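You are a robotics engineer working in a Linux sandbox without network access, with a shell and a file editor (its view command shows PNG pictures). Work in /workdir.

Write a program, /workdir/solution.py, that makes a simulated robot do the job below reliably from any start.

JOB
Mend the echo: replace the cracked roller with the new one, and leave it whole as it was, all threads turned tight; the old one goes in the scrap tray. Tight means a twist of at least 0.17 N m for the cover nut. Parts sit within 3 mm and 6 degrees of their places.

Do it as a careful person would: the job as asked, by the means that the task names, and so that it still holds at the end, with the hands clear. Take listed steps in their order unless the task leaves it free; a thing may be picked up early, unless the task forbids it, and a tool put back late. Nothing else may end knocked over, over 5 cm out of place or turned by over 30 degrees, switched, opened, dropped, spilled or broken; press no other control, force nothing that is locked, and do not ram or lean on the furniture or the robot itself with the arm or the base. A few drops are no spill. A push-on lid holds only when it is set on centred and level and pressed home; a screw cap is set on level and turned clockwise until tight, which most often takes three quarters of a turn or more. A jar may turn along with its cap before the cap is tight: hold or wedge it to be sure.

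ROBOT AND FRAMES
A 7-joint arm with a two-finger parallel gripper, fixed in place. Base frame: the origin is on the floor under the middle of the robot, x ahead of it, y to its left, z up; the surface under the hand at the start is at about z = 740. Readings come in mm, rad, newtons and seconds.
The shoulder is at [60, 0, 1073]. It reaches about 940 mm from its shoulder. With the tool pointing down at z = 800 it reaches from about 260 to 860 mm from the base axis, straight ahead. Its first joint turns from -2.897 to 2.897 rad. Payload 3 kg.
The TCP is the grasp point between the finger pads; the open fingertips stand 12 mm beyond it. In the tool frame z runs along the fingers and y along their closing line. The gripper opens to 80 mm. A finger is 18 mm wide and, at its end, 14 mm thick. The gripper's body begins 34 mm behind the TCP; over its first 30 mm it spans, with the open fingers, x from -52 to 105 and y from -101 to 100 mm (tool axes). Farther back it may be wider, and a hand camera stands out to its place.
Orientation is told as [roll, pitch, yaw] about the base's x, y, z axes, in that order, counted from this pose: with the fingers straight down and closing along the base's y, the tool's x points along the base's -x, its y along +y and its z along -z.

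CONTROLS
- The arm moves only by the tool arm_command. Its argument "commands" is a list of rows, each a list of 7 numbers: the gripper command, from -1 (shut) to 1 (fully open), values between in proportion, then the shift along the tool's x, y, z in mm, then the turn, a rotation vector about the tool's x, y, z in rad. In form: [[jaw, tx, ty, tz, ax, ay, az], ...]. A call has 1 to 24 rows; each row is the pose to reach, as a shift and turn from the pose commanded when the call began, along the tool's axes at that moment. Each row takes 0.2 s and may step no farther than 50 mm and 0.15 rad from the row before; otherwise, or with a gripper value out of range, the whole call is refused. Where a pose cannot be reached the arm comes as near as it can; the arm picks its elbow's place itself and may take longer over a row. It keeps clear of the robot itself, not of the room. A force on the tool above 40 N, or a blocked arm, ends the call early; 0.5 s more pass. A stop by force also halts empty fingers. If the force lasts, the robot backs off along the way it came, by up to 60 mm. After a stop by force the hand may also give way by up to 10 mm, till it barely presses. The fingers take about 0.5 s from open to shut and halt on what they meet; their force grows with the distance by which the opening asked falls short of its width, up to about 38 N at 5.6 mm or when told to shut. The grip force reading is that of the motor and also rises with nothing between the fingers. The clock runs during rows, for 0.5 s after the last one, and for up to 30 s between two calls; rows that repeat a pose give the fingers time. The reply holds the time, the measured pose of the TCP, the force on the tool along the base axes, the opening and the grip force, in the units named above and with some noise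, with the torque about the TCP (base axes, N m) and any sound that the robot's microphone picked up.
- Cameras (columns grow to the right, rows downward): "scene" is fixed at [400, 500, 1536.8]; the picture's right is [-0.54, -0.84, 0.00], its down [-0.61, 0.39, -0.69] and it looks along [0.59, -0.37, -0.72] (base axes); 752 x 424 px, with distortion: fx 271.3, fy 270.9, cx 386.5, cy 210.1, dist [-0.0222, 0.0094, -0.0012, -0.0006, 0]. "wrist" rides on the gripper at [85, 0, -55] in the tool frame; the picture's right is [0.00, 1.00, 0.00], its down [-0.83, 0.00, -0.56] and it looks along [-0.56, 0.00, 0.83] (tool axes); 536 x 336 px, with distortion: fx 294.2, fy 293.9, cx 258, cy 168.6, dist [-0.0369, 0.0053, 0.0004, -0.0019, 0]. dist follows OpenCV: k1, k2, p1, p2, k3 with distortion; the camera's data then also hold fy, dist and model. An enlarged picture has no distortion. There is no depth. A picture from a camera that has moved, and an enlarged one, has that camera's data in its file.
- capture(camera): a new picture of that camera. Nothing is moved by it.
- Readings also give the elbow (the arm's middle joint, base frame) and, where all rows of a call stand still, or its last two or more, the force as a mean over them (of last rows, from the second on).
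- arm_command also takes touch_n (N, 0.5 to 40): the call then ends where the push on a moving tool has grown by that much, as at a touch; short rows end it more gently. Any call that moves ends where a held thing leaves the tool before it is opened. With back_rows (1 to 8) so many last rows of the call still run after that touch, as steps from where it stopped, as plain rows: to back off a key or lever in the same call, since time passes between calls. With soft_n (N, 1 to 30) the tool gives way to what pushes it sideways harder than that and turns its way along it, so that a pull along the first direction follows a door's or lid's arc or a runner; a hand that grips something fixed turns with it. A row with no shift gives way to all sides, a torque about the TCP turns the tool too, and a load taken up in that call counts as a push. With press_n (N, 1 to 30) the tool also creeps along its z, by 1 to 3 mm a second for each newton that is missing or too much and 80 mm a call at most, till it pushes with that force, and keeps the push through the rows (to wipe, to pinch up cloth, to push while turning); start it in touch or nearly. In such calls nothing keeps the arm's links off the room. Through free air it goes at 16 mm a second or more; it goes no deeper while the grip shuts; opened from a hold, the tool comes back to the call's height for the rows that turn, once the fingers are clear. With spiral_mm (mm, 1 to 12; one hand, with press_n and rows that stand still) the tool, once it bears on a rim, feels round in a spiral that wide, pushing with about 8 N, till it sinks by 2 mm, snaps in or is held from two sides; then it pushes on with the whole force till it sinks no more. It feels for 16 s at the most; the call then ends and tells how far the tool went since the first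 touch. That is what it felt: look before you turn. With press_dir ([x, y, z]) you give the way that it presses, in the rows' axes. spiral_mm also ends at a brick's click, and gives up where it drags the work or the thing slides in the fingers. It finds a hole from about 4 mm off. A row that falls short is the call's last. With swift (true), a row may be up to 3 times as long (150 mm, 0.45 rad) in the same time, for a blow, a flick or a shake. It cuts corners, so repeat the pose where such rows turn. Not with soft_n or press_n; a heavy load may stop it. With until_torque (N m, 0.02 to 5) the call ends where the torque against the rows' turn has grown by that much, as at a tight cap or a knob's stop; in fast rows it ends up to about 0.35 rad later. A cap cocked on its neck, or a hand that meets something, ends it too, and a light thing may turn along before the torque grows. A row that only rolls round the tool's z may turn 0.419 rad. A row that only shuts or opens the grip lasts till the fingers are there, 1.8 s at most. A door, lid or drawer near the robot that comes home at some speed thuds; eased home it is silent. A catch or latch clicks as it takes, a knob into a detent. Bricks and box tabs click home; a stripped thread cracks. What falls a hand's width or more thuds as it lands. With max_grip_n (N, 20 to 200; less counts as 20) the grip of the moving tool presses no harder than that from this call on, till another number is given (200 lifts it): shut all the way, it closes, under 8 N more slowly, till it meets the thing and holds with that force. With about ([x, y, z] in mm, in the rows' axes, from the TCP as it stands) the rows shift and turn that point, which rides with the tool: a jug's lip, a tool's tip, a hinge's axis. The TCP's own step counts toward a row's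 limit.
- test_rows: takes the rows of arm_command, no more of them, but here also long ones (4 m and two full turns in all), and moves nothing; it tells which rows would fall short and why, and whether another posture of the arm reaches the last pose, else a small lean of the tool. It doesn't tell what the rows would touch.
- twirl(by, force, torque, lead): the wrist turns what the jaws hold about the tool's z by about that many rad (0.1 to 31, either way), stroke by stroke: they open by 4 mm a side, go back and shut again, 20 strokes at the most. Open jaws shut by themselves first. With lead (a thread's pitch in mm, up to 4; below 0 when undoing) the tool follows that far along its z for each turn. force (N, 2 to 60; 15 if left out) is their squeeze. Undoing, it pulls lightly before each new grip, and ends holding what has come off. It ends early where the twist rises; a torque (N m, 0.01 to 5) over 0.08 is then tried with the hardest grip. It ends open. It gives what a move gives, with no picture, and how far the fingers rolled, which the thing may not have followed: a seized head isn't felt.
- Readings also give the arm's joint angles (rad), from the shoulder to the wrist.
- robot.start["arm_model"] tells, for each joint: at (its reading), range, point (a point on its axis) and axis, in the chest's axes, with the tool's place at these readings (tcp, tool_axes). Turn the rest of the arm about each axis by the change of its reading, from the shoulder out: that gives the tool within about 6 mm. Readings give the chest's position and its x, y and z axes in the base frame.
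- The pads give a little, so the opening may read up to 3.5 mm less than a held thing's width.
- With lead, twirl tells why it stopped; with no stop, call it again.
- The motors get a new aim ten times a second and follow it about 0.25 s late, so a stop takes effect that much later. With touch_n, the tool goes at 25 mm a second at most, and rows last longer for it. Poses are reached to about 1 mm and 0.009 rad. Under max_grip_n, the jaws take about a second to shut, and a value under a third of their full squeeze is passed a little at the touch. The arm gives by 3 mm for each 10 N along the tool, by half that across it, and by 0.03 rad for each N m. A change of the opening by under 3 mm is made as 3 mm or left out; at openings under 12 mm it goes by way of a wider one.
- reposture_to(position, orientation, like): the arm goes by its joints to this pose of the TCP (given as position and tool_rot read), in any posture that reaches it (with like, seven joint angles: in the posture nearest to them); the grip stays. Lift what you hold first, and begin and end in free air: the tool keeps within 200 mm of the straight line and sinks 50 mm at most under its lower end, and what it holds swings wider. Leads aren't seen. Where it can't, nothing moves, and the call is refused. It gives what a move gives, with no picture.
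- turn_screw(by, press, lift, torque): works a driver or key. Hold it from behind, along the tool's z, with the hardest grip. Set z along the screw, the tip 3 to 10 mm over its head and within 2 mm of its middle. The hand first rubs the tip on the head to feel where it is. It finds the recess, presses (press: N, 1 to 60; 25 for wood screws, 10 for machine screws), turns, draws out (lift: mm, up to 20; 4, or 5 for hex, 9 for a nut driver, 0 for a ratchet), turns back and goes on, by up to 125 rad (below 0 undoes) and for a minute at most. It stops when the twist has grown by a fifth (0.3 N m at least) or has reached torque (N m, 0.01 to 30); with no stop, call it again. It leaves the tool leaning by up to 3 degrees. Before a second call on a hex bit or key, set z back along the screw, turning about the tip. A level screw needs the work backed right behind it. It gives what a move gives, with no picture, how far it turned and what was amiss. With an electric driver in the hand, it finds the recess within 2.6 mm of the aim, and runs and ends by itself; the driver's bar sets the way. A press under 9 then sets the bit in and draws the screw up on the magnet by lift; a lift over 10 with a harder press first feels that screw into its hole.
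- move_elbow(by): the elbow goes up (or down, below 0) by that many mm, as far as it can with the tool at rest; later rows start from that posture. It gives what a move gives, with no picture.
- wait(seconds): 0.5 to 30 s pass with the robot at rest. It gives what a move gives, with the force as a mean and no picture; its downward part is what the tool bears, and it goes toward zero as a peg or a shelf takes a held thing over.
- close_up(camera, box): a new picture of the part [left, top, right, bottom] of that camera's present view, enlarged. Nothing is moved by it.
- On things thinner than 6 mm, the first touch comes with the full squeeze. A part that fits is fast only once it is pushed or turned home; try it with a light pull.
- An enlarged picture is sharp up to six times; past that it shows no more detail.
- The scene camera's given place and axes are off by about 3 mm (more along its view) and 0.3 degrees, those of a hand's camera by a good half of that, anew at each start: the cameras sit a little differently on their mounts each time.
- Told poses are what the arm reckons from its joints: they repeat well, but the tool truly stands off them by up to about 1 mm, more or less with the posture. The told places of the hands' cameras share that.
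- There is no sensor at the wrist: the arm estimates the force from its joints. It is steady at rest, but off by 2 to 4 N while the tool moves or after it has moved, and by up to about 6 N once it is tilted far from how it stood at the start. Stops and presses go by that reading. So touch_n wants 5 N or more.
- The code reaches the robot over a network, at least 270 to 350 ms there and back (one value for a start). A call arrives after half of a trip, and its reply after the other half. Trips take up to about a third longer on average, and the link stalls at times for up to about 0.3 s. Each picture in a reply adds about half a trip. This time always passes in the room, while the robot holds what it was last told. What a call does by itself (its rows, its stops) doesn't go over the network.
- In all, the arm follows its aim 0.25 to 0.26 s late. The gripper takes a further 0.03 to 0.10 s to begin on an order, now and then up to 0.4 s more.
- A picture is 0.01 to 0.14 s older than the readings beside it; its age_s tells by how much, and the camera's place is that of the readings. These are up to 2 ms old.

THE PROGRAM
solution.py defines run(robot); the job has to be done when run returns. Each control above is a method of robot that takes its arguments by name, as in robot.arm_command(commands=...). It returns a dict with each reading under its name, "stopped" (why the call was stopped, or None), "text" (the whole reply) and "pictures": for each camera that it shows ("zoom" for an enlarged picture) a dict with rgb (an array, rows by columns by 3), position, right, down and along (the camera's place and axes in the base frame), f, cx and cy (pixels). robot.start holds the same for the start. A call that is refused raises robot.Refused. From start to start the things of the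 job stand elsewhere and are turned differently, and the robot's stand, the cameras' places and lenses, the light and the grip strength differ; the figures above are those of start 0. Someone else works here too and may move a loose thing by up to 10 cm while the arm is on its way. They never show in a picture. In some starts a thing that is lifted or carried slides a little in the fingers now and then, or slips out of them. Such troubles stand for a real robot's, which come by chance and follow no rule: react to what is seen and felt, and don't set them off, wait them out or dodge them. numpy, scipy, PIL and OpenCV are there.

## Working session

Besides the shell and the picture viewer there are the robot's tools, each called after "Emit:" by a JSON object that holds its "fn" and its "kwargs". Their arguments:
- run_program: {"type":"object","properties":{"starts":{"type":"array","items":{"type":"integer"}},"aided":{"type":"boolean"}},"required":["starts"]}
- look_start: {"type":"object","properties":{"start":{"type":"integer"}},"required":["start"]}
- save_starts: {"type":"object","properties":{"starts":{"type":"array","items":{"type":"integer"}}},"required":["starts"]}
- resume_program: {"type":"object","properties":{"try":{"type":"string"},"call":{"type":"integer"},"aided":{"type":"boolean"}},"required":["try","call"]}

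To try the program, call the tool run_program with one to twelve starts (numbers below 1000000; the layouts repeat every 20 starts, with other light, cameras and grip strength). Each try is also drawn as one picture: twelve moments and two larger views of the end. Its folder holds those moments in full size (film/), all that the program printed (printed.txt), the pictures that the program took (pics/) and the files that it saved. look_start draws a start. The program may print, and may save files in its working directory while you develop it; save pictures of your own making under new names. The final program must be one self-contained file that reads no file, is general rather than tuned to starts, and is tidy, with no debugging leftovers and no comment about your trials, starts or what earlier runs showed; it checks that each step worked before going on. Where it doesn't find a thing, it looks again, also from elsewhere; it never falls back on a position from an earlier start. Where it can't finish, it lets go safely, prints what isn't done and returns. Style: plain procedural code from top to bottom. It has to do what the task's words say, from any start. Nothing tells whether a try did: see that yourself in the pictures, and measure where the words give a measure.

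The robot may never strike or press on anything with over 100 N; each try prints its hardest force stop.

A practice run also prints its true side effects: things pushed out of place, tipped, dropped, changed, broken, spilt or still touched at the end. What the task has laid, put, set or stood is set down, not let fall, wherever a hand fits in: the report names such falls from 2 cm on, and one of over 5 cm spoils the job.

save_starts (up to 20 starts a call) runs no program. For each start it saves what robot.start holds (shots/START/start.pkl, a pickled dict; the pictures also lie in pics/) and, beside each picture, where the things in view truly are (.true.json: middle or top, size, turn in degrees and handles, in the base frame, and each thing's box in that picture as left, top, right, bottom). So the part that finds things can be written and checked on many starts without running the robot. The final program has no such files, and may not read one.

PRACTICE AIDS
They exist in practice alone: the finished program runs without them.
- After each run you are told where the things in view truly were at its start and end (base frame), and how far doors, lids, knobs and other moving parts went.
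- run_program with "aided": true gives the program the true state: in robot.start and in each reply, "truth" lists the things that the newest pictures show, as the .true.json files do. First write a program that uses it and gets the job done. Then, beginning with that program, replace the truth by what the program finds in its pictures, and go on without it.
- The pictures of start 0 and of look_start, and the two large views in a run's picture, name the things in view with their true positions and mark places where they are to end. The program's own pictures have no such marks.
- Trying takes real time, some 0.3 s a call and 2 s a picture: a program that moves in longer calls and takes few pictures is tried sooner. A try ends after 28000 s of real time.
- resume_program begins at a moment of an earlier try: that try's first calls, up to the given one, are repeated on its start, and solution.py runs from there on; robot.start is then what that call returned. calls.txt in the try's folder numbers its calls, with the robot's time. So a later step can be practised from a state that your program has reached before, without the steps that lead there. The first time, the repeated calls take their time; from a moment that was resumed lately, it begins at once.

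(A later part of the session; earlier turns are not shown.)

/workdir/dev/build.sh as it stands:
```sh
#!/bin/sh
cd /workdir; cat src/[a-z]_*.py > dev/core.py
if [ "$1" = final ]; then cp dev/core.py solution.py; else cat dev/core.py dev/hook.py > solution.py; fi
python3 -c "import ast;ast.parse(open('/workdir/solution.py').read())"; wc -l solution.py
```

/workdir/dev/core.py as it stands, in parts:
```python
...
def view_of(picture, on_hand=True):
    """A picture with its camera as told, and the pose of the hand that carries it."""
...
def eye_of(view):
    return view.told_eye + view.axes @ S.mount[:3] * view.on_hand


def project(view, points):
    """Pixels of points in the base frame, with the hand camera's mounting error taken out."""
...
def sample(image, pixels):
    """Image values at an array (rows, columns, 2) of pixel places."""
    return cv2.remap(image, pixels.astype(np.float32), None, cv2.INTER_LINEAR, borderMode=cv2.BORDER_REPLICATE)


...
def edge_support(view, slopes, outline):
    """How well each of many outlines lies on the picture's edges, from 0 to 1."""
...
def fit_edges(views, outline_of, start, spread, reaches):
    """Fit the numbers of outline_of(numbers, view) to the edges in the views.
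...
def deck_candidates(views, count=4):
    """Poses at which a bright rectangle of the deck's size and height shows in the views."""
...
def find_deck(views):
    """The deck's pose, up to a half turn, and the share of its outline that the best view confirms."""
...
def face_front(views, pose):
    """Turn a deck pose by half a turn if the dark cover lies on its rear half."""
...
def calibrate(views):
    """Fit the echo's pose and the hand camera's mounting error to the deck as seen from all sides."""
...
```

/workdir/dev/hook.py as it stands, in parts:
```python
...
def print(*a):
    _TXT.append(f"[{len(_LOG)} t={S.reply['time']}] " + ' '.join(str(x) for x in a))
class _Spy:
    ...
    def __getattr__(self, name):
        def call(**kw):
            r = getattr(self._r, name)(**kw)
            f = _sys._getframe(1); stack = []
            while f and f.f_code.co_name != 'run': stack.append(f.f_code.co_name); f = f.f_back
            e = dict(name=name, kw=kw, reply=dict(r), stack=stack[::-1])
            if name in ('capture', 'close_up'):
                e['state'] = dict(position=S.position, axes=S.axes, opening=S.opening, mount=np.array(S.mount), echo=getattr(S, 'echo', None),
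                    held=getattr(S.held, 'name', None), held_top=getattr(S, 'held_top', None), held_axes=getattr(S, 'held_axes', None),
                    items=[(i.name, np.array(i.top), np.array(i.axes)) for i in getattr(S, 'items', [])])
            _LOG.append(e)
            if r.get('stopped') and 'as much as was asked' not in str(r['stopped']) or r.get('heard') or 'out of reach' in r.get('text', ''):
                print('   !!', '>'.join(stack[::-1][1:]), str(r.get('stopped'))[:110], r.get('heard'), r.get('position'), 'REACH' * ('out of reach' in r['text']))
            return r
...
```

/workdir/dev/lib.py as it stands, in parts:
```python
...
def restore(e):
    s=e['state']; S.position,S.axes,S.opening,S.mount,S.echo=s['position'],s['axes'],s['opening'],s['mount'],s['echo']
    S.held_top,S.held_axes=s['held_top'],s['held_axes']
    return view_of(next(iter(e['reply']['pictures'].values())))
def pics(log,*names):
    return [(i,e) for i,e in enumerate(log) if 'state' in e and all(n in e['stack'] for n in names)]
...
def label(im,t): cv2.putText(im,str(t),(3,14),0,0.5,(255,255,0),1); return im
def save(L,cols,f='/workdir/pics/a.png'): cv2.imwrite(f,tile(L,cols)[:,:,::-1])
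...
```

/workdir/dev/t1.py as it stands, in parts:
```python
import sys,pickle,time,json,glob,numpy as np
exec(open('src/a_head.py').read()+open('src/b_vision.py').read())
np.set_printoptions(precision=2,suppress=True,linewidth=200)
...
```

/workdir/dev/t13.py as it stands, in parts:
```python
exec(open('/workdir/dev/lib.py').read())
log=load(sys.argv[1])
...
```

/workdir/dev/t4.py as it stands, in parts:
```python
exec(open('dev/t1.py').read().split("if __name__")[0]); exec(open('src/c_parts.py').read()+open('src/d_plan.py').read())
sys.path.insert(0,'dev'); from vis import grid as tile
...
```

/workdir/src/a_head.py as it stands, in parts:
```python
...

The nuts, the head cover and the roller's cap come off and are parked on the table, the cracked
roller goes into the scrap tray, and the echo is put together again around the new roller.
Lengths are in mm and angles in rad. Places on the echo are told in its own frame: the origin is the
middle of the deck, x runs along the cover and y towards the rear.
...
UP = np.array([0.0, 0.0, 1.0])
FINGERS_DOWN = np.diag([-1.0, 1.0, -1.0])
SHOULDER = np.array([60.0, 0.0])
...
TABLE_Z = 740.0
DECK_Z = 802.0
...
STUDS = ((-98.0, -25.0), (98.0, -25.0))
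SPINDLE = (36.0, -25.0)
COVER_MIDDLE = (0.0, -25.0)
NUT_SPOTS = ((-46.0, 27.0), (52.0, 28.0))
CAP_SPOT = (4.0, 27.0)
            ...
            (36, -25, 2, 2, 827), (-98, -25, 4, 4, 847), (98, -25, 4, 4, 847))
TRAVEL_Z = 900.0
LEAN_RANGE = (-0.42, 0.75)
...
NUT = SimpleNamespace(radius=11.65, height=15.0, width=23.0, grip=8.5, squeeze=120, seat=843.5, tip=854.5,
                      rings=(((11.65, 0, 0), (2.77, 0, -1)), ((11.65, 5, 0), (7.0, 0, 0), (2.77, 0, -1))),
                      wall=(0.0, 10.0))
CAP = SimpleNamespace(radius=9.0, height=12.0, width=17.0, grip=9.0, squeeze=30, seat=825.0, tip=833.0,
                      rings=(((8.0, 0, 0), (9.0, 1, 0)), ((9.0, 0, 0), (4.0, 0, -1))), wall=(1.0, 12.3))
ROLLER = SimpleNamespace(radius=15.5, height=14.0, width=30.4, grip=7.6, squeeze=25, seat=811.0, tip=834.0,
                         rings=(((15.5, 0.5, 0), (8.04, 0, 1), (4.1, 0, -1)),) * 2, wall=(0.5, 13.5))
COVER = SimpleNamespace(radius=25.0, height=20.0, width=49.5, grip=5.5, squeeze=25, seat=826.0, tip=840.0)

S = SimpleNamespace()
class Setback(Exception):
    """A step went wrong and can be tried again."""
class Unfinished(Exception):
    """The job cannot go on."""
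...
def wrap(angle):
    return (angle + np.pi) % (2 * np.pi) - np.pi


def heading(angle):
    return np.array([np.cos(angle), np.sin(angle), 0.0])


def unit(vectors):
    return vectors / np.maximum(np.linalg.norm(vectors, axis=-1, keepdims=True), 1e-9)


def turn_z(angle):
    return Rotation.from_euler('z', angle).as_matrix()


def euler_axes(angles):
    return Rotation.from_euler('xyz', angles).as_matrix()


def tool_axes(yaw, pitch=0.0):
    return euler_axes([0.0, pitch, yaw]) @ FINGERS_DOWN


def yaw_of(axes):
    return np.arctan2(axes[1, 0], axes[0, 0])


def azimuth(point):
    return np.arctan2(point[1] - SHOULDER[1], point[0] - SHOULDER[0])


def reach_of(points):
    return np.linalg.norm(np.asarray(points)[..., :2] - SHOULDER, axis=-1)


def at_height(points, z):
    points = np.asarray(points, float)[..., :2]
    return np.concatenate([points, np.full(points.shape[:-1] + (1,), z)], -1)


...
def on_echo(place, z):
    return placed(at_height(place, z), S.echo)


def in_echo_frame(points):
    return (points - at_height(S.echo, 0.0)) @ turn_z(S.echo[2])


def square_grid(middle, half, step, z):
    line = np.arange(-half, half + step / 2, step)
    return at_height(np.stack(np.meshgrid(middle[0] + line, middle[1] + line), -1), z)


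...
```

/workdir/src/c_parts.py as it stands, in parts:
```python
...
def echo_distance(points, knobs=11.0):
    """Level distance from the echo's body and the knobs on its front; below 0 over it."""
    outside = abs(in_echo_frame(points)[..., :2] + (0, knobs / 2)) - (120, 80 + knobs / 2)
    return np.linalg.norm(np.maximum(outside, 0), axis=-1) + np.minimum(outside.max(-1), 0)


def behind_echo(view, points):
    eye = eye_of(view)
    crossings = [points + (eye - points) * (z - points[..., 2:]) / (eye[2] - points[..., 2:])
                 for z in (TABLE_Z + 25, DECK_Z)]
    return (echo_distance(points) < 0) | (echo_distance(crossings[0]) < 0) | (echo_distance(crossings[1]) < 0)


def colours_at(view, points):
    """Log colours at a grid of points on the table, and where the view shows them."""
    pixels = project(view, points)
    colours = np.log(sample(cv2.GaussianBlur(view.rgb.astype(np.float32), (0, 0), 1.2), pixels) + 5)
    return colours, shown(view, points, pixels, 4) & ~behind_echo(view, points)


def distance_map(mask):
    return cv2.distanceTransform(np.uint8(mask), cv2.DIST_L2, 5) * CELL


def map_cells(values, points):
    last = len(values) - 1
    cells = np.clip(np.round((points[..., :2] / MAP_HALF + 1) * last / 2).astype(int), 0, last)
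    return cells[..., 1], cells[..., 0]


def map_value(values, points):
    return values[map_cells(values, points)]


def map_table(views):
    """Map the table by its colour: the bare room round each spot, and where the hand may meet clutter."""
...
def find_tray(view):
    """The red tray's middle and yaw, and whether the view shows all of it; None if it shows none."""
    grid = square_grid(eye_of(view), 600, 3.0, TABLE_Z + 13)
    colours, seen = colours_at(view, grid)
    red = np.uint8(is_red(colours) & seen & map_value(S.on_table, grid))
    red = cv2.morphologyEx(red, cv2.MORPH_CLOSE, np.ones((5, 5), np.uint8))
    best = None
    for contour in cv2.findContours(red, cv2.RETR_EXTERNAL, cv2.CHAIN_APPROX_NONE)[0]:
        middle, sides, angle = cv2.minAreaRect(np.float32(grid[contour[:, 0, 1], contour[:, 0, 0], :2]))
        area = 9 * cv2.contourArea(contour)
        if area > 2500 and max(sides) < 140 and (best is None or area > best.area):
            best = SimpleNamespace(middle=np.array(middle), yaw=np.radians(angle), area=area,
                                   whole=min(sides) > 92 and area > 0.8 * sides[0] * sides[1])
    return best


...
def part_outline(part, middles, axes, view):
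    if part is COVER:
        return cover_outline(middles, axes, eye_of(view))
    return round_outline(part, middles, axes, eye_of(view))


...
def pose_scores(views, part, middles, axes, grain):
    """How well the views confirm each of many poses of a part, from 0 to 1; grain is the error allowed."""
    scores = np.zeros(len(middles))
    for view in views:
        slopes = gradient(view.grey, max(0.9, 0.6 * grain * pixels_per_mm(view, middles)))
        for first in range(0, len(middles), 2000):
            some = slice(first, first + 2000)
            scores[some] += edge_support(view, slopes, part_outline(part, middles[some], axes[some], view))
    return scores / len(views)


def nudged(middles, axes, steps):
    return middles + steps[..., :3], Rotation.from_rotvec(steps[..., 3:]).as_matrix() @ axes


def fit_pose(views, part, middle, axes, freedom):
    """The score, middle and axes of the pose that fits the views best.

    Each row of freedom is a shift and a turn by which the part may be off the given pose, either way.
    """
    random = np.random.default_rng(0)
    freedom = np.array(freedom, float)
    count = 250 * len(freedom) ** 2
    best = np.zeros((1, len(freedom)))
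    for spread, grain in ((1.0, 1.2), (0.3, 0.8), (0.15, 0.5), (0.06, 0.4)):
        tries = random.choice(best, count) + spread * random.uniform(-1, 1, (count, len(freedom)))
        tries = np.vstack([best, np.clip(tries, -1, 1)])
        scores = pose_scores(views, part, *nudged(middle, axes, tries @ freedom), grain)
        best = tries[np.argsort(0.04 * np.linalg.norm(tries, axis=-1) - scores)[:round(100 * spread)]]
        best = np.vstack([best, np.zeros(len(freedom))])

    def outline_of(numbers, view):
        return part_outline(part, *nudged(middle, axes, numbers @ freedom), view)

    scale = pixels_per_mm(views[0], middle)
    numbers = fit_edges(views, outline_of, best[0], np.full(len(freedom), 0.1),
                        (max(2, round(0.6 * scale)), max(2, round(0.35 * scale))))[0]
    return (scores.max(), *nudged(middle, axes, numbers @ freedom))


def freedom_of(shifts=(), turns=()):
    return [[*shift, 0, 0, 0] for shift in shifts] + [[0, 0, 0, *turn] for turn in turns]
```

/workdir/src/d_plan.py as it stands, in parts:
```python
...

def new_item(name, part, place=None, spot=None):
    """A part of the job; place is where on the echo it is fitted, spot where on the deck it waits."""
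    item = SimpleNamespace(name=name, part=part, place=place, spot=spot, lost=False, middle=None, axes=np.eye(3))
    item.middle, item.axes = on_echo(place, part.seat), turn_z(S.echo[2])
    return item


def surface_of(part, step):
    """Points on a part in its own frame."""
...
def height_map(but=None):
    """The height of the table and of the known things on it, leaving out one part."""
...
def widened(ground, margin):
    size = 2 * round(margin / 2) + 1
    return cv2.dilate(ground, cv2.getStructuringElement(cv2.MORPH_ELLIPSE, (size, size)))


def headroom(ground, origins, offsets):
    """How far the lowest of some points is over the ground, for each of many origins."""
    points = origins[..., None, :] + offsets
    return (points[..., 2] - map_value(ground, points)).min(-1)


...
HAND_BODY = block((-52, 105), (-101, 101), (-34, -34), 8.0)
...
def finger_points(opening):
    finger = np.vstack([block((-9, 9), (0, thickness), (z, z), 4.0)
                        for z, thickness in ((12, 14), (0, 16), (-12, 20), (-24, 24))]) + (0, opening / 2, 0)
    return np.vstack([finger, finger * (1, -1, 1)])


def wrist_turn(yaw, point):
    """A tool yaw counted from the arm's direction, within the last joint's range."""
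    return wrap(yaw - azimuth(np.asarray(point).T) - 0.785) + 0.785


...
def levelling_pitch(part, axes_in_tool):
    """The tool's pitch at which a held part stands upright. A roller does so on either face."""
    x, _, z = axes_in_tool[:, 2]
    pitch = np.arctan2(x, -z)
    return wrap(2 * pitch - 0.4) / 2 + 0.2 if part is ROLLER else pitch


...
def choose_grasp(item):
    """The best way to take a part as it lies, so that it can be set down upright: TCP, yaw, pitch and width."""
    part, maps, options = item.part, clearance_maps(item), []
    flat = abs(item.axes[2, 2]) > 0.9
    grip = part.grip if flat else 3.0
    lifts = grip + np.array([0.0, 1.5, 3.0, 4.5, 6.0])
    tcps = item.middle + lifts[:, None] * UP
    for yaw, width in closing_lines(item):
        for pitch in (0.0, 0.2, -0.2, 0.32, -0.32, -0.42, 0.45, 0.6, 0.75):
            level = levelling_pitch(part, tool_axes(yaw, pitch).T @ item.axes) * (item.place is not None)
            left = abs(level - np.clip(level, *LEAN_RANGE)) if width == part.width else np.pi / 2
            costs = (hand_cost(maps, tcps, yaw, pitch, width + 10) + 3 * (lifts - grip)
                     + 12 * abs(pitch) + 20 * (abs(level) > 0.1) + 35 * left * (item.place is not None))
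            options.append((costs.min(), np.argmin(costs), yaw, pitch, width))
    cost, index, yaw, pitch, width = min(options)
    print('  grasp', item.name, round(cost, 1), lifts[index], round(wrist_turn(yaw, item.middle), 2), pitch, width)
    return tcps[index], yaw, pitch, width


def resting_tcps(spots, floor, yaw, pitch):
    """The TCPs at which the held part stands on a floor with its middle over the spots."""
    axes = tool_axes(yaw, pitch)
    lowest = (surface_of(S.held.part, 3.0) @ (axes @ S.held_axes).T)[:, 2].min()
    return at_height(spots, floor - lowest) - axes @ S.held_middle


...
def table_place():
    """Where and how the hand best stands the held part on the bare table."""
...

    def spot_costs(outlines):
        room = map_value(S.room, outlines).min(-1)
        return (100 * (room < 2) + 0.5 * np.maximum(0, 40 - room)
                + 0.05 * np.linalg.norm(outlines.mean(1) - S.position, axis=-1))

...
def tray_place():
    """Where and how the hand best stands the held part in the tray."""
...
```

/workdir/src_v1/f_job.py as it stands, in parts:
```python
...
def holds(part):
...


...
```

```bash
cd /workdir; rm src/f_job.py
python3 - <<'E'
import re
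def sub(f,a,b):
    s=open(f).read(); assert s.count(a)==1,(f,a,s.count(a)); open(f,'w').write(s.replace(a,b))
sub('src/a_head.py','''The nuts, the head cover and the roller's cap come off and are parked on the table, the cracked
roller goes into the scrap tray, and the echo is put together again around the new roller.
''','''The nuts, the head cover and the roller's cap come off and are set aside, the cracked roller goes
into the scrap tray, and the echo is put together again around the new roller. Every step looks for
its part first and again afterwards, and is done over until the part is where it belongs.
''')
sub('src/c_parts.py','''def behind_echo(view, points):
    eye = eye_of(view)
''','''def behind_echo(eye, points):
''')
sub('src/c_parts.py','~behind_echo(view, points)','~behind_echo(eye_of(view), points)')
sub('src/c_parts.py','''    """The red tray's middle and yaw, and whether the view shows all of it; None if it shows none."""''',
'''    """The red tray's pose and area, and whether the view shows all of it; None if it shows none."""''')
sub('src/c_parts.py','''middle=np.array(middle), yaw=np.radians(angle), area=area,''','''pose=np.array([*middle, np.radians(angle)]), area=area,''')
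sub('src/c_parts.py','''    """How well the views confirm each of many poses of a part, from 0 to 1; grain is the error allowed."""
    scores = np.zeros(len(middles))
    for view in views:
''','''    """How well the best two views confirm each of many poses of a part, from 0 to 1; grain is the error allowed."""
    scores = np.zeros((len(views), len(middles)))
    for view, row in zip(views, scores):
''')
sub('src/c_parts.py','''            scores[some] += edge_support(view, slopes, part_outline(part, middles[some], axes[some], view))
    return scores / len(views)
''','''            row[some] = edge_support(view, slopes, part_outline(part, middles[some], axes[some], view))
    return np.sort(scores, axis=0)[-2:].mean(0)
''')
sub('src/c_parts.py','def fit_pose(views, part, middle, axes, freedom):','def fit_pose(views, part, middle, axes, freedom, grain):')
sub('src/c_parts.py','for spread, grain in ((1.0, 1.2), (0.3, 0.8), (0.15, 0.5), (0.06, 0.4)):','for spread, coarseness in ((1.0, 0.8), (0.3, 0.4), (0.15, 0.1), (0.06, 0.0)):')
sub('src/c_parts.py','tries @ freedom), grain)','tries @ freedom), grain + coarseness)')
sub('src/d_plan.py','''def new_item(name, part, place=None, spot=None):
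    """A part of the job; place is where on the echo it is fitted, spot where on the deck it waits."""
    item = SimpleNamespace(name=name, part=part, place=place, spot=spot, lost=False, middle=None, axes=np.eye(3))
    item.middle, item.axes = on_echo(place, part.seat), turn_z(S.echo[2])
    return item
''','''def new_item(name, part, place, spot=None, worn=False):
    """A part of the job, as fitted. place is where on the echo it belongs, spot where on the deck it waits."""
    return SimpleNamespace(name=name, part=part, place=place, spot=spot, worn=worn, lost=False, fast=True,
                           middle=on_echo(place, part.seat), axes=turn_z(S.echo[2]), strokes=THREAD_STROKES)
''')
s=open('src/d_plan.py').read().replace('(item.place is not None)','(not item.worn)'); open('src/d_plan.py','w').write(s)
sub('src/d_plan.py','''def headroom(''','''def map_strangers():
    """The height to allow for whatever else stands on the table; the leaflets rise away from their feet."""
    strange = cv2.resize(np.uint8(S.room == 0), (1001, 1001)) & (widened(height_map(), 14) == TABLE_Z)
    rise = cv2.resize(np.minimum(3 * distance_map(S.clutter > 0.5), 120), (1001, 1001))
    S.strangers = TABLE_Z + 52 * cv2.morphologyEx(strange, cv2.MORPH_OPEN, np.ones((7, 7), np.uint8)) + rise


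def headroom(''')
sub('src/a_head.py','TRAVEL_Z = 900.0','THREAD_STROKES = 12\nTRAVEL_Z = 900.0')
E
cat > src/e_motion.py <<'E'
# ---------------------------------------------------------------- the arm

def read(reply):
    S.reply, S.opening = reply, reply['gripper_width']
    S.position, S.angles = np.array(reply['position'], float), np.array(reply['tool_rot'], float)
    S.axes = euler_axes(S.angles) @ FINGERS_DOWN


def jaw_for(opening):
    return float(np.clip(opening / 40 - 1, -1, 1))


def note_hold(item, width):
    S.held, S.held_width = item, width
    S.held_middle, S.held_axes = (item.middle - S.position) @ S.axes * [1, 0, 1], S.axes.T @ item.axes


def note_release():
    item, S.held = S.held, None
    item.middle, item.axes = S.position + S.axes @ S.held_middle, S.axes @ S.held_axes
    return item


def send(rows, **options):
    """Run rows and tell whether they ran to their end. Raises Setback if the held part is gone."""
    read(S.robot.arm_command(commands=np.array(rows, float).tolist(), **options))
    S.jaw, S.stopped = rows[-1][0], S.reply['stopped'] or ''
    S.heard += S.reply.get('heard') or ''
    if S.held is not None and (S.opening < S.held_width - 4 or 'left the tool' in S.stopped):
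        item = note_release()
        item.lost = True
        raise Setback(f'the {item.name} slipped out of the fingers')
    return not S.stopped and 'out of reach' not in S.reply['text']


def set_grip(opening, **options):
    return send([[jaw_for(opening), 0, 0, 0, 0, 0, 0]], **options)


def line_to(target, yaw, pitch, step):
    """Poses from the present one to a target, turning the way that the wrist allows; yaw None keeps the turn."""
    start, end = np.r_[S.position, S.angles], np.r_[target, S.angles]
    if yaw is not None:
        turn = wrist_turn(yaw, target) - wrist_turn(start[5], start) + wrap(azimuth(target) - azimuth(start))
        end[3:] = 0.0, pitch, start[5] + turn
    count = max(np.linalg.norm((end - start)[:3]) / step, np.linalg.norm((end - start)[3:]) / 0.13)
    return np.linspace(start, end, int(count) + 2)


def follow(poses, opening=None, **options):
    """Go through poses, each a position and three angles. Tells whether the hand got to the last."""
    jaw = S.jaw if opening is None else jaw_for(opening)
    for some in np.array_split(poses, (len(poses) + 21) // 22):
        turns = Rotation.from_matrix(S.axes.T @ euler_axes(some[:, 3:]) @ FINGERS_DOWN).as_rotvec()
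        if not send([[jaw, *(pose[:3] - S.position) @ S.axes, *turn] for pose, turn in zip(some, turns)], **options):
            return False
    return True


def move(target, yaw=None, pitch=0.0, opening=None, step=40.0, **options):
    return follow(line_to(target, yaw, pitch, step)[1:], opening, **options)


def rise(z, **options):
    return move(at_height(S.position, z), **options)


def travel(target, yaw, pitch=0.0, opening=None):
    """Take the empty hand up, over and down to a pose."""
    z = max(TRAVEL_Z + 70 * max(abs(pitch), abs(S.angles[1])), target[2])
    return ((S.position[2] > z - 25 or rise(z))
            and move(at_height(target, z), yaw, pitch, opening)
            and (target[2] > z - 0.5 or move(target, yaw, pitch)))


def carry(target, yaw, pitch):
    """Bring the held part over a target, slowly and low over whatever lies on the way."""
    poses = line_to(at_height(target, S.position[2]), yaw, pitch, 16.0)
    ground = widened(np.maximum(height_map(), S.strangers), 8)
    slack = (0, 0, 10 if S.held.part is COVER else 0)
    load = np.vstack([S.held_middle + slack + surface_of(S.held.part, 6.0) @ S.held_axes.T,
                      finger_points(S.opening), HAND_BODY])
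    needed = np.array([11 - headroom(ground, at_height(pose, 0.0), load @ (euler_axes(pose[3:]) @ FINGERS_DOWN).T)
                       for pose in poses])
    needed[[0, -1]] = np.maximum(needed[[0, -1]], (S.position[2], target[2]))
    index = np.arange(len(poses))
    poses[:, 2] = (needed - 18 * np.maximum(abs(index[:, None] - index) - 1, 0)).max(1)
    print('  carry', S.held.name, poses[:, 2].round().astype(int))
    if not follow(np.vstack([line_to(poses[0, :3], None, 0.0, 16.0)[1:], poses])):
        raise Setback(f'the hand was stopped on its way with the {S.held.name}')


def look():
    return view_of(S.robot.capture(camera='wrist')['pictures']['wrist'])


def look_closely(point, zoom):
    """An enlarged picture round a point."""
    known = S.first_view
    middle = project(known, known.position + known.axes @ S.axes.T @ (point - S.position))
    size = np.array(known.grey.shape[::-1])
    corner = np.clip(middle - size / zoom / 2, 0, size - size / zoom)
    box = [int(value) for value in (*corner, *(corner + size / zoom))]
    return view_of(S.robot.close_up(camera='wrist', box=box)['pictures']['zoom'])


def look_at(point, yaw, height, closely=False, opening=80.0):
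    """Bring the camera's axis onto a point, with the TCP so much higher, and take a picture."""
    travel(point + height * UP - (0.675 * height - 48) * heading(yaw), yaw, 0.0, opening)
    return look_closely(point, (height + 55) / 52) if closely else look()


def view_yaws(point):
    """Tool yaws for looking at a point from four sides, those first from which the echo does not hide it."""
    return sorted(azimuth(point) + np.array([0.8, -0.7, 2.3, -1.6]),
                  key=lambda yaw: behind_echo(point + 300 * UP - 200 * heading(yaw), at_height(point, TABLE_Z)))


E
cat > src/f_find.py <<'E'
# ---------------------------------------------------------------- finding the echo, the tray and the new roller

def survey(angle, reach=490.0):
    travel(at_height(SHOULDER + reach * heading(angle)[:2], 1070.0), angle, 0.33, 80.0)
    return look()


def find_echo(scene):
    """Find the echo, measure it and the hand camera's mounting, and return the views from high up."""
    hint = azimuth(deck_candidates([scene, S.first_view], 1)[0])
    for middle in (hint, azimuth(S.position), hint + 1.0, hint - 1.0):
        views = [survey(middle + side) for side in (-0.4, 0.0, 0.4)]
        pose, share = find_deck(views)
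        if share > 0.6:
            break
    else:
        raise Unfinished('the echo was not found')
    S.echo = face_front(views, pose)
    for yaw, z, back in ((S.echo[2] + np.pi / 2, 980, 50), (azimuth(pose) + 2.35, 910, 50),
                         (azimuth(pose) + 0.8, 910, 40), (azimuth(pose) - 0.8, 910, 50)):
        travel(at_height(pose, z) - back * heading(yaw), yaw)
        views.append(look())
    share = calibrate(views)
    print('calibrated', S.echo, S.mount, share)
    if share < 0.55:
        raise Unfinished('the echo could not be measured')
    return views[:4]


def check_echo(view):
    """Measure the echo anew in a view from nearby."""
    pose, share, found = fit_edges([view], deck_outline, S.echo, (2, 2, 0.02), (8, 4, 2))
    print('  echo', (pose - S.echo) * [1, 1, 57.3], round(share, 2), found)
    if share < 0.4:
        pose, share = find_deck([view])
        pose[2] = S.echo[2] + wrap(2 * (pose[2] - S.echo[2])) / 2
    if share > 0.4:
        S.echo = pose


def map_room(views):
    """Map the table and find the tray. Returns the middle of the new roller."""
    for more in ((), ((0.8, 490), (-0.8, 490)), ((-0.4, 380), (0.4, 380), (0.4, 600), (-0.4, 600))):
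        views = views + [survey(azimuth(S.echo) + side, reach) for side, reach in more]
        map_table(views)
        trays = [tray for tray in map(find_tray, views) if tray]
        middles = square_grid(S.echo, 600, 2.5, TABLE_Z + ROLLER.height / 2).reshape(-1, 3)
        middles = middles[map_value(S.on_table, middles) & (map_value(S.room, middles) < 1)
                          & (echo_distance(middles) > 10)]
        upright = np.broadcast_to(np.eye(3), (len(middles), 3, 3))
        scores = np.max([pose_scores([view], ROLLER, middles, upright, 1.9) for view in views], axis=0)
        print('roller', scores.max(), middles[np.argmax(scores)])
        if trays and scores.max() > 0.6:
            S.tray = max(trays, key=lambda tray: (tray.whole, tray.area)).pose
            return middles[np.argmax(scores)]
    raise Unfinished('the new roller or the scrap tray was not found')


def check_tray():
    """Measure the tray anew from above."""
    for yaw in view_yaws(at_height(S.tray, TABLE_Z)):
        tray = find_tray(look_at(at_height(S.tray, TABLE_Z), yaw, 200))
        print('  tray', tray, S.tray)
        if tray:
            S.tray = tray.pose
            if tray.whole:
                return
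    raise Setback('the scrap tray was not seen')


# ---------------------------------------------------------------- finding a part

def resting_poses(item, around, half, step):
    """Middles and axes of the ways in which a part can lie within half (mm) of a point."""
    part, ground = item.part, height_map(but=item)
    if part is COVER:
        yaws = yaw_of(item.axes) + np.arange(-half, half + 1, step) / 110
        choices = [euler_axes([(0, pitch, yaw) for pitch in np.linspace(-0.6, 0.6, 13)]) for yaw in yaws]
    else:
        ground = -widened(-ground, 4)
        tilts = [(0, 1), (np.pi / 2, 6)] if part is ROLLER else [(0, 1), (np.pi, 1), (np.pi / 2, 12)]
        choices = [euler_axes([(0, tilt, 2 * np.pi * k / max(count, 12 * (count == 6)))])
                   for tilt, count in tilts + [(0.82, 10)] * (part is NUT) for k in range(count)]
    spots, skin = square_grid(around, half, step, 0.0).reshape(-1, 3), surface_of(part, part.radius / 2)
    middles, axes = [], []
    for tips in choices:
        heights = np.array([-headroom(ground, spots, skin @ tip.T) for tip in tips])
        middles.append(spots + heights.min(0)[:, None] * UP)
        axes.append(tips[heights.argmin(0)])
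    for z in np.linspace(part.seat, part.tip, 4)[:3]:
        if np.linalg.norm(on_echo(item.place, z)[:2] - around[:2]) < 1.4 * half:
            middles.append([on_echo(item.place, z)])
            axes.append([turn_z(S.echo[2])])
    return np.vstack(middles), np.vstack(axes)


def likeliest(views, item, around, half, step, count):
    """The resting poses that the views confirm best, as scores, middles and axes, all well apart."""
    middles, axes = resting_poses(item, around, half, step)
    scores = pose_scores(views, item.part, middles, axes, 0.6 * step)
    for other in S.items:
        if other is not item and not other.lost and COVER not in (other.part, item.part):
            scores[np.linalg.norm(middles - other.middle, axis=-1) < 11] = 0
    poses = []
    for _ in range(count):
        best = np.argmax(scores)
        poses.append((scores[best], middles[best], axes[best]))
        alike = (axes[:, :, 2] @ axes[best, :, 2] > 0.8) | (half > 30)
        scores[alike & (np.linalg.norm(middles - middles[best], axis=-1) < min(20, half / 2))] = 0
    return poses


def sliding(part, axes, reach):
    """The freedom of a part that keeps its height and its tilt."""
    turn = 0.05 if part is COVER else 0.3 * (abs(axes[2, 2]) < 0.97)
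    return freedom_of(reach * np.eye(3)[:2], [turn * UP] if turn else [])


def is_worn(views, middle):
    """Whether a roller is the old one, which is brown where the new one is black."""
    points = (middle + square_grid((0, 0), 9, 1.5, 0.0))
    colours = np.log(np.vstack([sample(view.rgb, project(view, points)) for view in views]) + 5.0)
    print('  worn', np.mean(colours[..., 0] - colours[..., 1] > 0.55))
    return np.mean(colours[..., 0] - colours[..., 1] > 0.55) > 0.2


def locate(item):
    """Look at a part closely from two sides and note how it lies. Tells whether it is there."""
    part, point = item.part, item.middle
    height = max(TRAVEL_Z - point[2], 150 if part is COVER else 75)
    views = [look_at(point, yaw, height, part is not COVER) for yaw in view_yaws(point)[:2]]
    guesses = [(0.0, point, item.axes)] + likeliest(views, item, point, 16, 2.0, 3)
    fits = []
    for rank, (_, middle, axes) in enumerate(guesses):
        score, *pose = fit_pose(views, part, middle, axes, sliding(part, axes, 3), 0.7)
        fits.append((score + 0.05 * (rank == 0 and not item.lost), *pose))
    for _, middle, axes in sorted(fits, key=lambda fit: -fit[0])[:2]:
        turns = axes.T * [[0.4], [0.1], [0.04]] if part is COVER else 0.5 * axes.T[:2]
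        score, *pose = fit_pose(views, part, middle, axes, freedom_of(5 * np.eye(3), turns), 0.7)
        fits.append((score - 0.07, *pose))
    score, middle, axes = max(fits, key=lambda fit: fit[0])
    print('  locate', item.name, np.array([fit[0] for fit in fits]), middle, middle - point, 'tilt', round(np.degrees(np.arccos(np.clip(axes[2, 2], -1, 1)))))
    S.debug = views, part, middle, axes
    if score < part.score or (part is ROLLER and is_worn(views, middle) != item.worn):
        return False
    item.middle, item.axes, item.lost = middle, axes, False
    return True


def search(item):
    """Look for a part round where it was last, and then farther off."""
    last, axes, item.lost = item.middle, item.axes, True
    for offset in [np.zeros(3)] + [200 * heading(azimuth(last) + k * np.pi / 3) for k in (3, 2, 4, 1, 5, 0)]:
        around = at_height(last + offset, map_value(widened(height_map(), 30), last + offset).clip(0, DECK_Z))
        if not (map_value(S.on_table, around) and 300 < reach_of(around) < 820):
            continue
        views = [look_at(around, yaw, 170) for yaw in view_yaws(around)]
        if echo_distance(around) < 0:
            check_echo(views[0])
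        item.axes = axes
        guesses = likeliest(views, item, around, 120, 4.0 if item.part is COVER else 3.0, 5)
        print('  search', item.name, around, [(round(g[0], 2), g[1].round(), round(g[2][2, 2], 1)) for g in guesses])
        for score, item.middle, item.axes in guesses:
            if score > 0.6 * item.part.score and locate(item):
                return
    raise Unfinished(f'the {item.name} was not found')


def find(item):
    if item.lost or not locate(item):
        search(item)


def inspect_held():
    """Measure how the held part sits between the fingers."""
    part, (x, y, z) = S.held.part, S.axes.T
    middle, axes = S.position + S.axes @ S.held_middle, S.axes @ S.held_axes
    if part is COVER:
        view, freedom = look(), freedom_of([y, 12 * x, 20 * z], [0.15 * y])
    else:
        view, freedom = look_closely(middle, 3), freedom_of([y, 7 * x, 7 * z], [0.3 * y])
    score, seen_middle, seen_axes = fit_pose([view], part, middle, axes, freedom, 0.4)
    step = np.r_[(seen_middle - middle) @ S.axes, Rotation.from_matrix(seen_axes @ axes.T).as_rotvec() @ S.axes]
    print('  held', S.held.name, round(score, 2), step, S.held_middle)
    if score > (0.2 if part is COVER else 0.4):
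        share = 0.5 if np.linalg.norm(step * [1, 1, 1, 30, 30, 30]) < 3 else 1.0
        S.held_middle, S.held_axes = nudged(S.held_middle, S.held_axes, share * step * [1, 0, 1, 1, 1, 1])


E
cat > src/g_job.py <<'E'
# ---------------------------------------------------------------- where a part is

def on_pin(item):
    """Whether a part sits on its stud or spindle, at whatever height."""
    turned = item.part is COVER and abs(np.sin(yaw_of(item.axes) - S.echo[2])) > 0.04
    return (np.linalg.norm(in_echo_frame(item.middle)[:2] - item.place) < 3.5 and not turned
            and item.middle[2] < item.part.tip and abs(item.axes[2, 2]) > 0.97)


def is_fitted(item):
    return item.fast and on_pin(item) and abs(item.middle[2] - item.part.seat) < 3


def is_aside(item):
    """Whether a part waits on its spot on the deck or lies on the table."""
    if item.spot and np.linalg.norm(in_echo_frame(item.middle)[:2] - item.spot) < 8:
        return item.axes[2, 2] > 0.97
    return echo_distance(item.middle + surface_of(item.part, 6.0) @ item.axes.T, knobs=0).min() > -3


def is_scrapped(item):
    check_tray()
    inside = (item.middle - at_height(S.tray, TABLE_Z)) @ turn_z(S.tray[2])
    return abs(inside[:2]).max() < 42 and inside[2] < 24


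# ---------------------------------------------------------------- taking and setting down

def lower_round(tcp, yaw, pitch):
    """Bring the open fingers down round a part."""
    move(tcp + 20 * UP, yaw, pitch, touch_n=10)
    move(tcp, yaw, pitch, touch_n=8)
    if np.linalg.norm(S.position - tcp) > 4:
        raise Setback('the fingers met something on their way down')


def aim_at(item, yaw, height, opening):
    """Take a last look from over a part and note its exact place."""
    part = item.part
    view = look_at(item.middle, yaw, height, part is not COVER, opening)
    score, middle, axes = fit_pose([view], part, item.middle, item.axes, sliding(part, item.axes, 4), 0.5)
    print('  aim', item.name, round(score, 2), middle - item.middle)
    if on_pin(item):
        check_echo(view if part is COVER else look())
        item.middle = on_echo(item.place, item.middle[2])
    elif score < 0.6 * part.score:
        raise Setback(f'the {item.name} is not where it was')
    else:
        item.middle, item.axes = middle, axes


def align_held():
    """The pads have turned the held part till its sides lie along them."""
    if S.held_width == S.held.part.width:
        up = unit(S.held_axes[:, 2] * [1, 0, 1])
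        S.held_axes = np.stack([np.cross((0, 1, 0), up), (0, 1, 0), up], -1)


def grasp(item):
    tcp, yaw, pitch, width = choose_grasp(item)
    grip, old_yaw = tcp - item.middle, yaw_of(item.axes)
    aim_at(item, yaw, 160 if pitch else 130 if item.part is COVER else 72, width + 10)
    yaw += wrap(yaw_of(item.axes) - old_yaw)
    tcp = item.middle + grip
    if pitch:
        travel(tcp + 60 * UP, yaw, pitch)
    else:
        move(tcp + 60 * UP, yaw)
    lower_round(tcp, yaw, pitch)
    set_grip(0, max_grip_n=item.part.squeeze)
    if abs(S.opening - width) > 3:
        raise Setback(f'the fingers missed the {item.name}')
    note_hold(item, width)
    align_held()
    rise(S.position[2] + 15, step=6)


def let_go():
    note_release()
    set_grip(S.opening + 10)
    rise(max(TRAVEL_Z, S.position[2] + 40))


def set_down(tcp, yaw, pitch):
    """Lower the held part till it stands, and let go."""
    item = S.held
    carry(tcp + 10 * UP, yaw, pitch)
    if move(tcp + 7 * UP, yaw, pitch, touch_n=7):
        move(tcp - 6 * UP, yaw, pitch, step=1.5, touch_n=6)
    print('  set down', item.name, S.position - tcp)
    floor = tcp[2] + (S.axes @ S.held_middle)[2]
    let_go()
    item.middle[2] = floor


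def level_pitch():
    """The tool's pitch at which the held part is upright, or None if it is held too askew for that."""
    pitch = levelling_pitch(S.held.part, S.held_axes)
    if abs(pitch) > 0.15 or S.held_width != S.held.part.width:
        return None
    return pitch if abs(pitch) > 0.03 else 0.0


def set_aside():
    """Stand the held part on its spot on the deck, or on the table, as upright as the hand can."""
    item, pitch = S.held, level_pitch()
    if item.spot and pitch is not None:
        yaw = S.echo[2] + np.pi / 2
        return set_down(resting_tcps(on_echo(item.spot, 0.0), DECK_Z, yaw, pitch), yaw, pitch)
    cost, *pose = table_place()
    if cost >= 100:
        raise Unfinished(f'there is no room on the table for the {item.name}')
    return set_down(*pose)


def scrap():
    set_down(*tray_place()[1:])


# ---------------------------------------------------------------- the nuts

def nut_tcp(item):
    return on_echo(item.place, NUT.seat + 5 * (1 - min(item.strokes / THREAD_STROKES, 1)) + NUT.grip)


def first_yaw(item, sense):
    """The tool's yaw at which a stroke begins; sense 1 tightens."""
    return azimuth(on_echo(item.place, 0.0)) + 0.3 + sense * np.pi / 2


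def stroke(sense, sink=0.0, **options):
    """Shut the fingers on a nut and turn it half a turn."""
    turns = [[-1, 0, 0, sink, 0, 0, sense * np.pi * k / 8] for k in (1, 2, 3, 4, 5, 6, 7, 8, 8)]
    sinking = [[-1, 0, 0, sink, 0, 0, 0]] if sink else []
    done = send([[-1, 0, 0, 0, 0, 0, 0]] + sinking + turns, max_grip_n=NUT.squeeze, **options)
    if done and abs(S.opening - NUT.width) > 3:
        raise Setback('the fingers missed the cover nut')
    return done


def swing_back(item, sense):
    """Let go of the nut and turn back to the start of a stroke."""
    jaw, tcp, yaw = jaw_for(NUT.width + 9), nut_tcp(item), first_yaw(item, sense)
    turn = wrist_turn(S.angles[2], tcp) - wrist_turn(yaw, tcp)
    send([[jaw, 0, 0, 0, 0, 0, angle] for angle in np.linspace(0, turn, int(abs(turn) / 0.4) + 2)])
    move(tcp, yaw)


def unscrew(item):
    """Turn a nut till a light pull lifts it off its stud."""
    yaw = first_yaw(item, -1)
    aim_at(item, yaw, 72, NUT.width + 10)
    lower_round(nut_tcp(item), yaw, 0.0)
    for _ in range(2 * THREAD_STROKES):
        if stroke(-1):
            item.strokes = max(item.strokes - 1, 0)
            item.middle = nut_tcp(item) - NUT.grip * UP
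            if item.strokes == 0:
                note_hold(item, NUT.width)
                if rise(S.position[2] + 5, touch_n=7):
                    return
                S.held = None
        swing_back(item, -1)
    raise Setback('the cover nut does not come off')


def tighten(item):
    """Run a nut down its thread, and on till its twist has stopped the hand three times."""
    stops = 0
    for _ in range(3 * THREAD_STROKES):
        start = S.angles[2]
        if item.strokes < THREAD_STROKES:
            item.strokes += stroke(1, sink=1.0 * (item.strokes < 2))
        elif not stroke(1, until_torque=0.22):
            stops += 'torque' in S.stopped and abs(wrap(start - S.angles[2])) < 1.4
            print('  stop', stops, wrap(start - S.angles[2]))
        swing_back(item, 1)
        if stops == 3:
            return
    raise Setback('the cover nut does not get tight')


# ---------------------------------------------------------------- fitting a part

def fitting_yaw(item):
    if item.part is COVER:
        return min((S.echo[2], S.echo[2] + np.pi), key=lambda yaw: abs(wrist_turn(yaw, S.echo) - 0.6))
    return first_yaw(item, 1) if item.part is NUT else S.echo[2] + np.pi / 2


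def tcp_over_pin(item, z, pitch):
    return on_echo(item.place, z) - tool_axes(fitting_yaw(item), pitch) @ S.held_middle


def slide_on(item, pitch):
    """Lower the held part over its pin, feeling for it where needed. Tells whether it went all the way."""
    part, yaw = item.part, fitting_yaw(item)
    end = tcp_over_pin(item, part.seat + 5 * (part is NUT), pitch)
    for z in (part.tip + 7, part.tip + 3):
        move(tcp_over_pin(item, z, pitch), yaw, pitch, touch_n=8)
    S.heard = ''
    print('  over', item.name, S.position - tcp_over_pin(item, part.tip + 3, pitch), pitch)
    move(end - 4 * UP, yaw, pitch, touch_n=6)
    print('  touch', S.position - end)
    if S.position[2] > end[2] + 2 or part is CAP:
        send([[-1, 0, 0, 0, 0, 0, 0]] * 4, press_n=12 if part is CAP else 8, spiral_mm=4,
             press_dir=(-UP @ S.axes).tolist())
        print('  spiral', S.position - end)
    return S.position[2] < end[2] + 2.5 and (part is not CAP or 'snap' in S.heard)


def fit():
    """Put the held part in its place on the echo; one that is held askew is first stood on the table."""
    item = S.held
    for _ in range(3):
        pitch = level_pitch()
        if pitch is None:
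            break
        carry(tcp_over_pin(item, item.part.tip + 10, pitch), fitting_yaw(item), pitch)
        if item.part is not COVER:
            check_echo(look())
        inspect_held()
        pitch = level_pitch()
        if pitch is not None and slide_on(item, pitch):
            if item.part is NUT:
                note_release()
                tighten(item)
                rise(TRAVEL_Z)
            else:
                let_go()
            item.middle, item.axes, item.fast = on_echo(item.place, item.part.seat), turn_z(S.echo[2]), True
            return
    set_aside()


# ---------------------------------------------------------------- the job

def back_off():
    """Get the hand clear after a setback, standing down what it still holds."""
    if S.held is not None:
        set_aside()
    else:
        set_grip(min(S.opening + 10, 80))
        rise(max(TRAVEL_Z, S.position[2]))


def bring(item, is_done, put):
    """Take a part and put it somewhere, over and over, till it is seen to be there."""
    troubled = False
    for _ in range(16):
        try:
            if troubled:
                troubled = False
                back_off()
            find(item)
            if is_done(item):
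                return
            item.fast = False
            if item.part is NUT and on_pin(item):
                unscrew(item)
            else:
                grasp(item)
            put()
        except (Setback, S.robot.Refused) as reason:
            print(f'Trying again: {reason}')
            troubled = True
    raise Unfinished(f'the {item.name} could not be put in its place')


def mend():
    views = find_echo(view_of(S.robot.start['pictures']['scene'], on_hand=False))
    new_middle = map_room(views)
    nuts = [new_item('cover nut', NUT, stud, spot) for stud, spot in zip(STUDS, NUT_SPOTS)]
    cover = new_item('head cover', COVER, COVER_MIDDLE)
    cap = new_item('roller cap', CAP, SPINDLE, CAP_SPOT)
    old = new_item('cracked roller', ROLLER, SPINDLE, worn=True)
    new = new_item('new roller', ROLLER, SPINDLE)
    new.middle = new_middle
    S.items = [*nuts, cover, cap, old, new]
    map_strangers()
    for item in (*nuts, cover, cap):
        bring(item, is_aside, set_aside)
    bring(old, is_scrapped, scrap)
    for item in (new, cap, cover, *nuts):
        bring(item, is_fitted, fit)
    bring(old, is_scrapped, scrap)


def run(robot):
    S.robot, S.held, S.mount, S.heard = robot, None, np.zeros(6), ''
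    read(robot.start)
    S.jaw, S.first_view = jaw_for(S.opening), view_of(robot.start['pictures']['wrist'])
    try:
        mend()
        print('The new roller is in, the echo is closed and the cracked roller is in the scrap tray.')
    except Unfinished as reason:
        print(f'Not done: {reason}')
    back_off()
    rise(1000.0)
E
python3 - <<'E'
def sub(f,a,b):
    s=open(f).read(); assert s.count(a)==1,(f,a,s.count(a)); open(f,'w').write(s.replace(a,b))
f='/workdir/src/a_head.py'
sub(f,"wall=(0.0, 10.0))","wall=(0.0, 10.0), score=0.5)")
sub(f,"wall=(1.0, 12.3))","wall=(1.0, 12.3), score=0.5)")
sub(f,"wall=(0.5, 13.5))","wall=(0.5, 13.5), score=0.5)")
sub(f,"seat=826.0, tip=840.0)","seat=826.0, tip=840.0, score=0.35)")
sub('/workdir/dev/hook.py',"held_top=getattr(S, 'held_top', None)","held_middle=getattr(S, 'held_middle', None), tray=getattr(S, 'tray', None)")
sub('/workdir/dev/hook.py',"(i.name, np.array(i.top), np.array(i.axes))","dict(vars(i), part=None, middle=np.array(i.middle))")
sub('/workdir/dev/lib.py',"S.held_top,S.held_axes=s['held_top'],s['held_axes']","S.held_middle,S.held_axes=s.get('held_middle'),s['held_axes']")
E
dev/build.sh
cat > dev/t14.py <<'E'
exec(open('/workdir/dev/lib.py').read())
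L=[]
for run in sys.argv[1:]:
    log=load(run); P=pics(log,'find_echo'); views=[restore(e) for i,e in P][-7:]
    restore(pics(log)[len(P)][1]); S.held=None
    t0=time.time(); m=map_room(views[:4])
    nuts = [new_item('cover nut', NUT, stud, spot) for stud, spot in zip(STUDS, NUT_SPOTS)]
    cover = new_item('head cover', COVER, COVER_MIDDLE); cap = new_item('roller cap', CAP, SPINDLE, CAP_SPOT)
    old = new_item('cracked roller', ROLLER, SPINDLE, worn=True); new = new_item('new roller', ROLLER, SPINDLE); new.middle=m
    S.items=[*nuts,cover,cap,old,new]; map_strangers()
    for it,sp in zip((*nuts,cap),(*NUT_SPOTS,CAP_SPOT)):
        if it is not cap: it.middle=on_echo(sp,809.5)
    tcp,yaw,pitch,w=choose_grasp(cover); S.position,S.axes,S.opening=tcp,tool_axes(yaw),49.5; note_hold(cover,w); align_held()
    c,tcp,yaw,pitch=table_place(); S.position,S.axes=tcp,tool_axes(yaw,pitch); note_release()
    choose_grasp(cap); cap.middle=on_echo(CAP_SPOT,808); tcp,yaw,pitch,w=choose_grasp(old); print('   rel facing',wrap(yaw-S.echo[2]-np.pi/2))
    S.position,S.axes,S.opening=tcp,tool_axes(yaw),30.4; note_hold(old,w); align_held(); tray_place(); S.held=None
    for it in (new,cap,cover,*nuts): choose_grasp(it)
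    print(time.time()-t0)
    g=np.maximum(height_map(),S.strangers); c=map_cells(g,at_height(S.echo,0))
    im=cv2.applyColorMap(np.uint8(np.clip((g-740)*1.45,0,255)),cv2.COLORMAP_TURBO)[...,::-1]
    im=np.pad(im,((200,200),(200,200),(0,0)))[c[0]:c[0]+400,c[1]:c[1]+400][::-1].copy()
    L.append(label(im,run))
save(L,4)
E
python3 dev/t14.py 017_start40 017_start41 017_start42 017_start45
```

```text
1349 solution.py
roller 0.8506585338806192 [573.76  16.37 747.  ]
  grasp head cover 1.9 5.5 -0.86 0.0 49.5
  place head cover 11.9 [496.89 145.32 755.5 ] -0.8 0.0 0.0
  grasp roller cap 0.5 9.0 0.1 0.0 17.0
  grasp cracked roller 9.4 7.6 0.75 0.0 30.4
   rel facing 0.0
  place cracked roller 2.7 [731.93 113.8  758.6 ] 2.23 0.0 0.0
  grasp new roller 0.0 7.6 0.41 0.0 30.4
  grasp roller cap 10.2 9.0 0.27 0.0 17.0
  grasp head cover 1.8 5.5 -0.8 0.0 49.5
  grasp cover nut 9.4 8.5 0.47 0.0 23.0
  grasp cover nut 9.4 8.5 0.45 0.0 23.0
7.080673933029175
roller 0.8767208387007085 [573.5 112.4 747. ]
  grasp head cover 2.1 5.5 -1.01 0.0 49.5
  place head cover 15.2 [619.44   4.22 755.5 ] -0.27 0.0 0.0
  grasp roller cap 0.1 9.0 0.35 0.0 17.0
  grasp cracked roller 9.2 7.6 0.61 0.0 30.4
   rel facing 0.0
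  place cracked roller 7.0 [811.34  90.31 758.6 ] -0.64 0.0 0.0
  grasp new roller 0.3 7.6 0.63 0.0 30.4
  grasp roller cap 10.0 9.0 0.39 0.0 17.0
  grasp head cover 1.0 5.5 -0.27 0.0 49.5
  grasp cover nut 7.9 8.5 0.98 0.0 23.0
  grasp cover nut 9.4 8.5 0.45 0.0 23.0
7.022777080535889
roller 0.8137955705052519 [504.45  98.61 747.  ]
  grasp head cover 2.1 5.5 -1.02 0.0 49.5
  place head cover 15.2 [526.99 -35.28 755.5 ] -0.71 0.0 0.0
  grasp roller cap 0.1 9.0 0.47 0.0 17.0
  grasp cracked roller 9.2 7.6 0.6 0.0 30.4
   rel facing 0.0
  place cracked roller 7.9 [807.05  26.5  758.6 ] 2.58 0.0 0.0
  grasp new roller 49.2 13.6 0.58 -0.2 30.4
  grasp roller cap 10.0 9.0 0.38 0.0 17.0
  grasp head cover 1.7 5.5 -0.71 0.0 49.5
  grasp cover nut 7.1 8.5 0.96 0.0 23.0
  grasp cover nut 9.4 8.5 0.44 0.0 23.0
7.44548773765564
roller 0.8197962286772918 [509.29 151.13 747.  ]
  grasp head cover 2.2 5.5 1.87 0.0 49.5
  place head cover 17.1 [649.48  41.09 755.5 ] -0.33 0.0 0.0
  grasp roller cap 0.1 9.0 0.35 0.0 17.0
  grasp cracked roller 8.9 7.6 0.35 0.0 30.4
   rel facing 0.0
  place cracked roller 8.5 [833.95 128.45 758.6 ] 0.1 0.0 0.0
  grasp new roller 0.1 7.6 0.45 0.0 30.4
  grasp roller cap 10.0 9.0 0.41 0.0 17.0
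  grasp head cover 1.1 5.5 -0.33 0.0 49.5
  grasp cover nut 8.3 8.5 0.73 0.0 23.0
  grasp cover nut 9.6 8.5 0.22 0.0 23.0
8.293031692504883
```

View /workdir/pics/a.png

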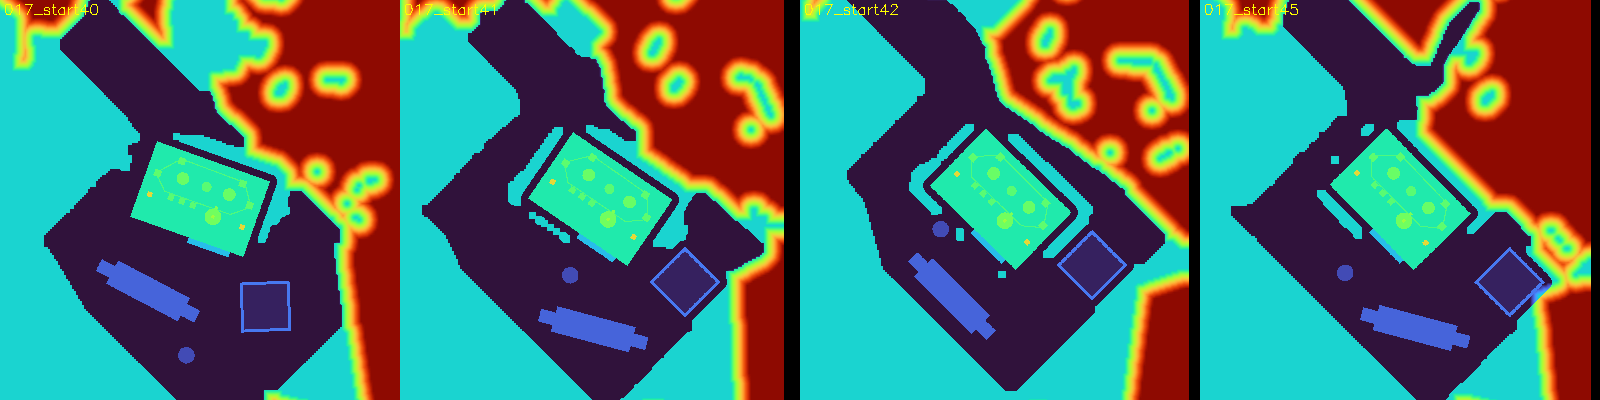

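```bash
cd /workdir; python3 - <<'E'
def sub(f,a,b):
    s=open(f).read(); assert s.count(a)==1,(f,a,s.count(a)); open(f,'w').write(s.replace(a,b))
sub('src/d_plan.py','''    def spot_costs(outlines):
        room = map_value(S.room, outlines).min(-1)
        return (100 * (room < 2) + 0.5 * np.maximum(0, 40 - room)
''','''    others = [item.middle for item in S.items if item is not S.held and item.middle[2] < TABLE_Z + 20]

    def spot_costs(outlines):
        room = map_value(S.room, outlines).min(-1)
        crowding = sum(np.maximum(0, 120 - np.linalg.norm(outlines - other, axis=-1).min(-1)) for other in others)
        return (100 * (room < 2) + 0.5 * np.maximum(0, 40 - room) + 0.12 * crowding
''')
E
dev/build.sh; python3 dev/t14.py 017_start42 | grep -E "place|new"
```

```text
1352 solution.py
  place head cover 19.5 [574.99 -83.28 755.5 ] -0.63 0.0 0.0
  place cracked roller 7.9 [807.05  26.5  758.6 ] 2.58 0.0 0.0
  grasp new roller 47.8 12.1 0.45 -0.32 30.4
```

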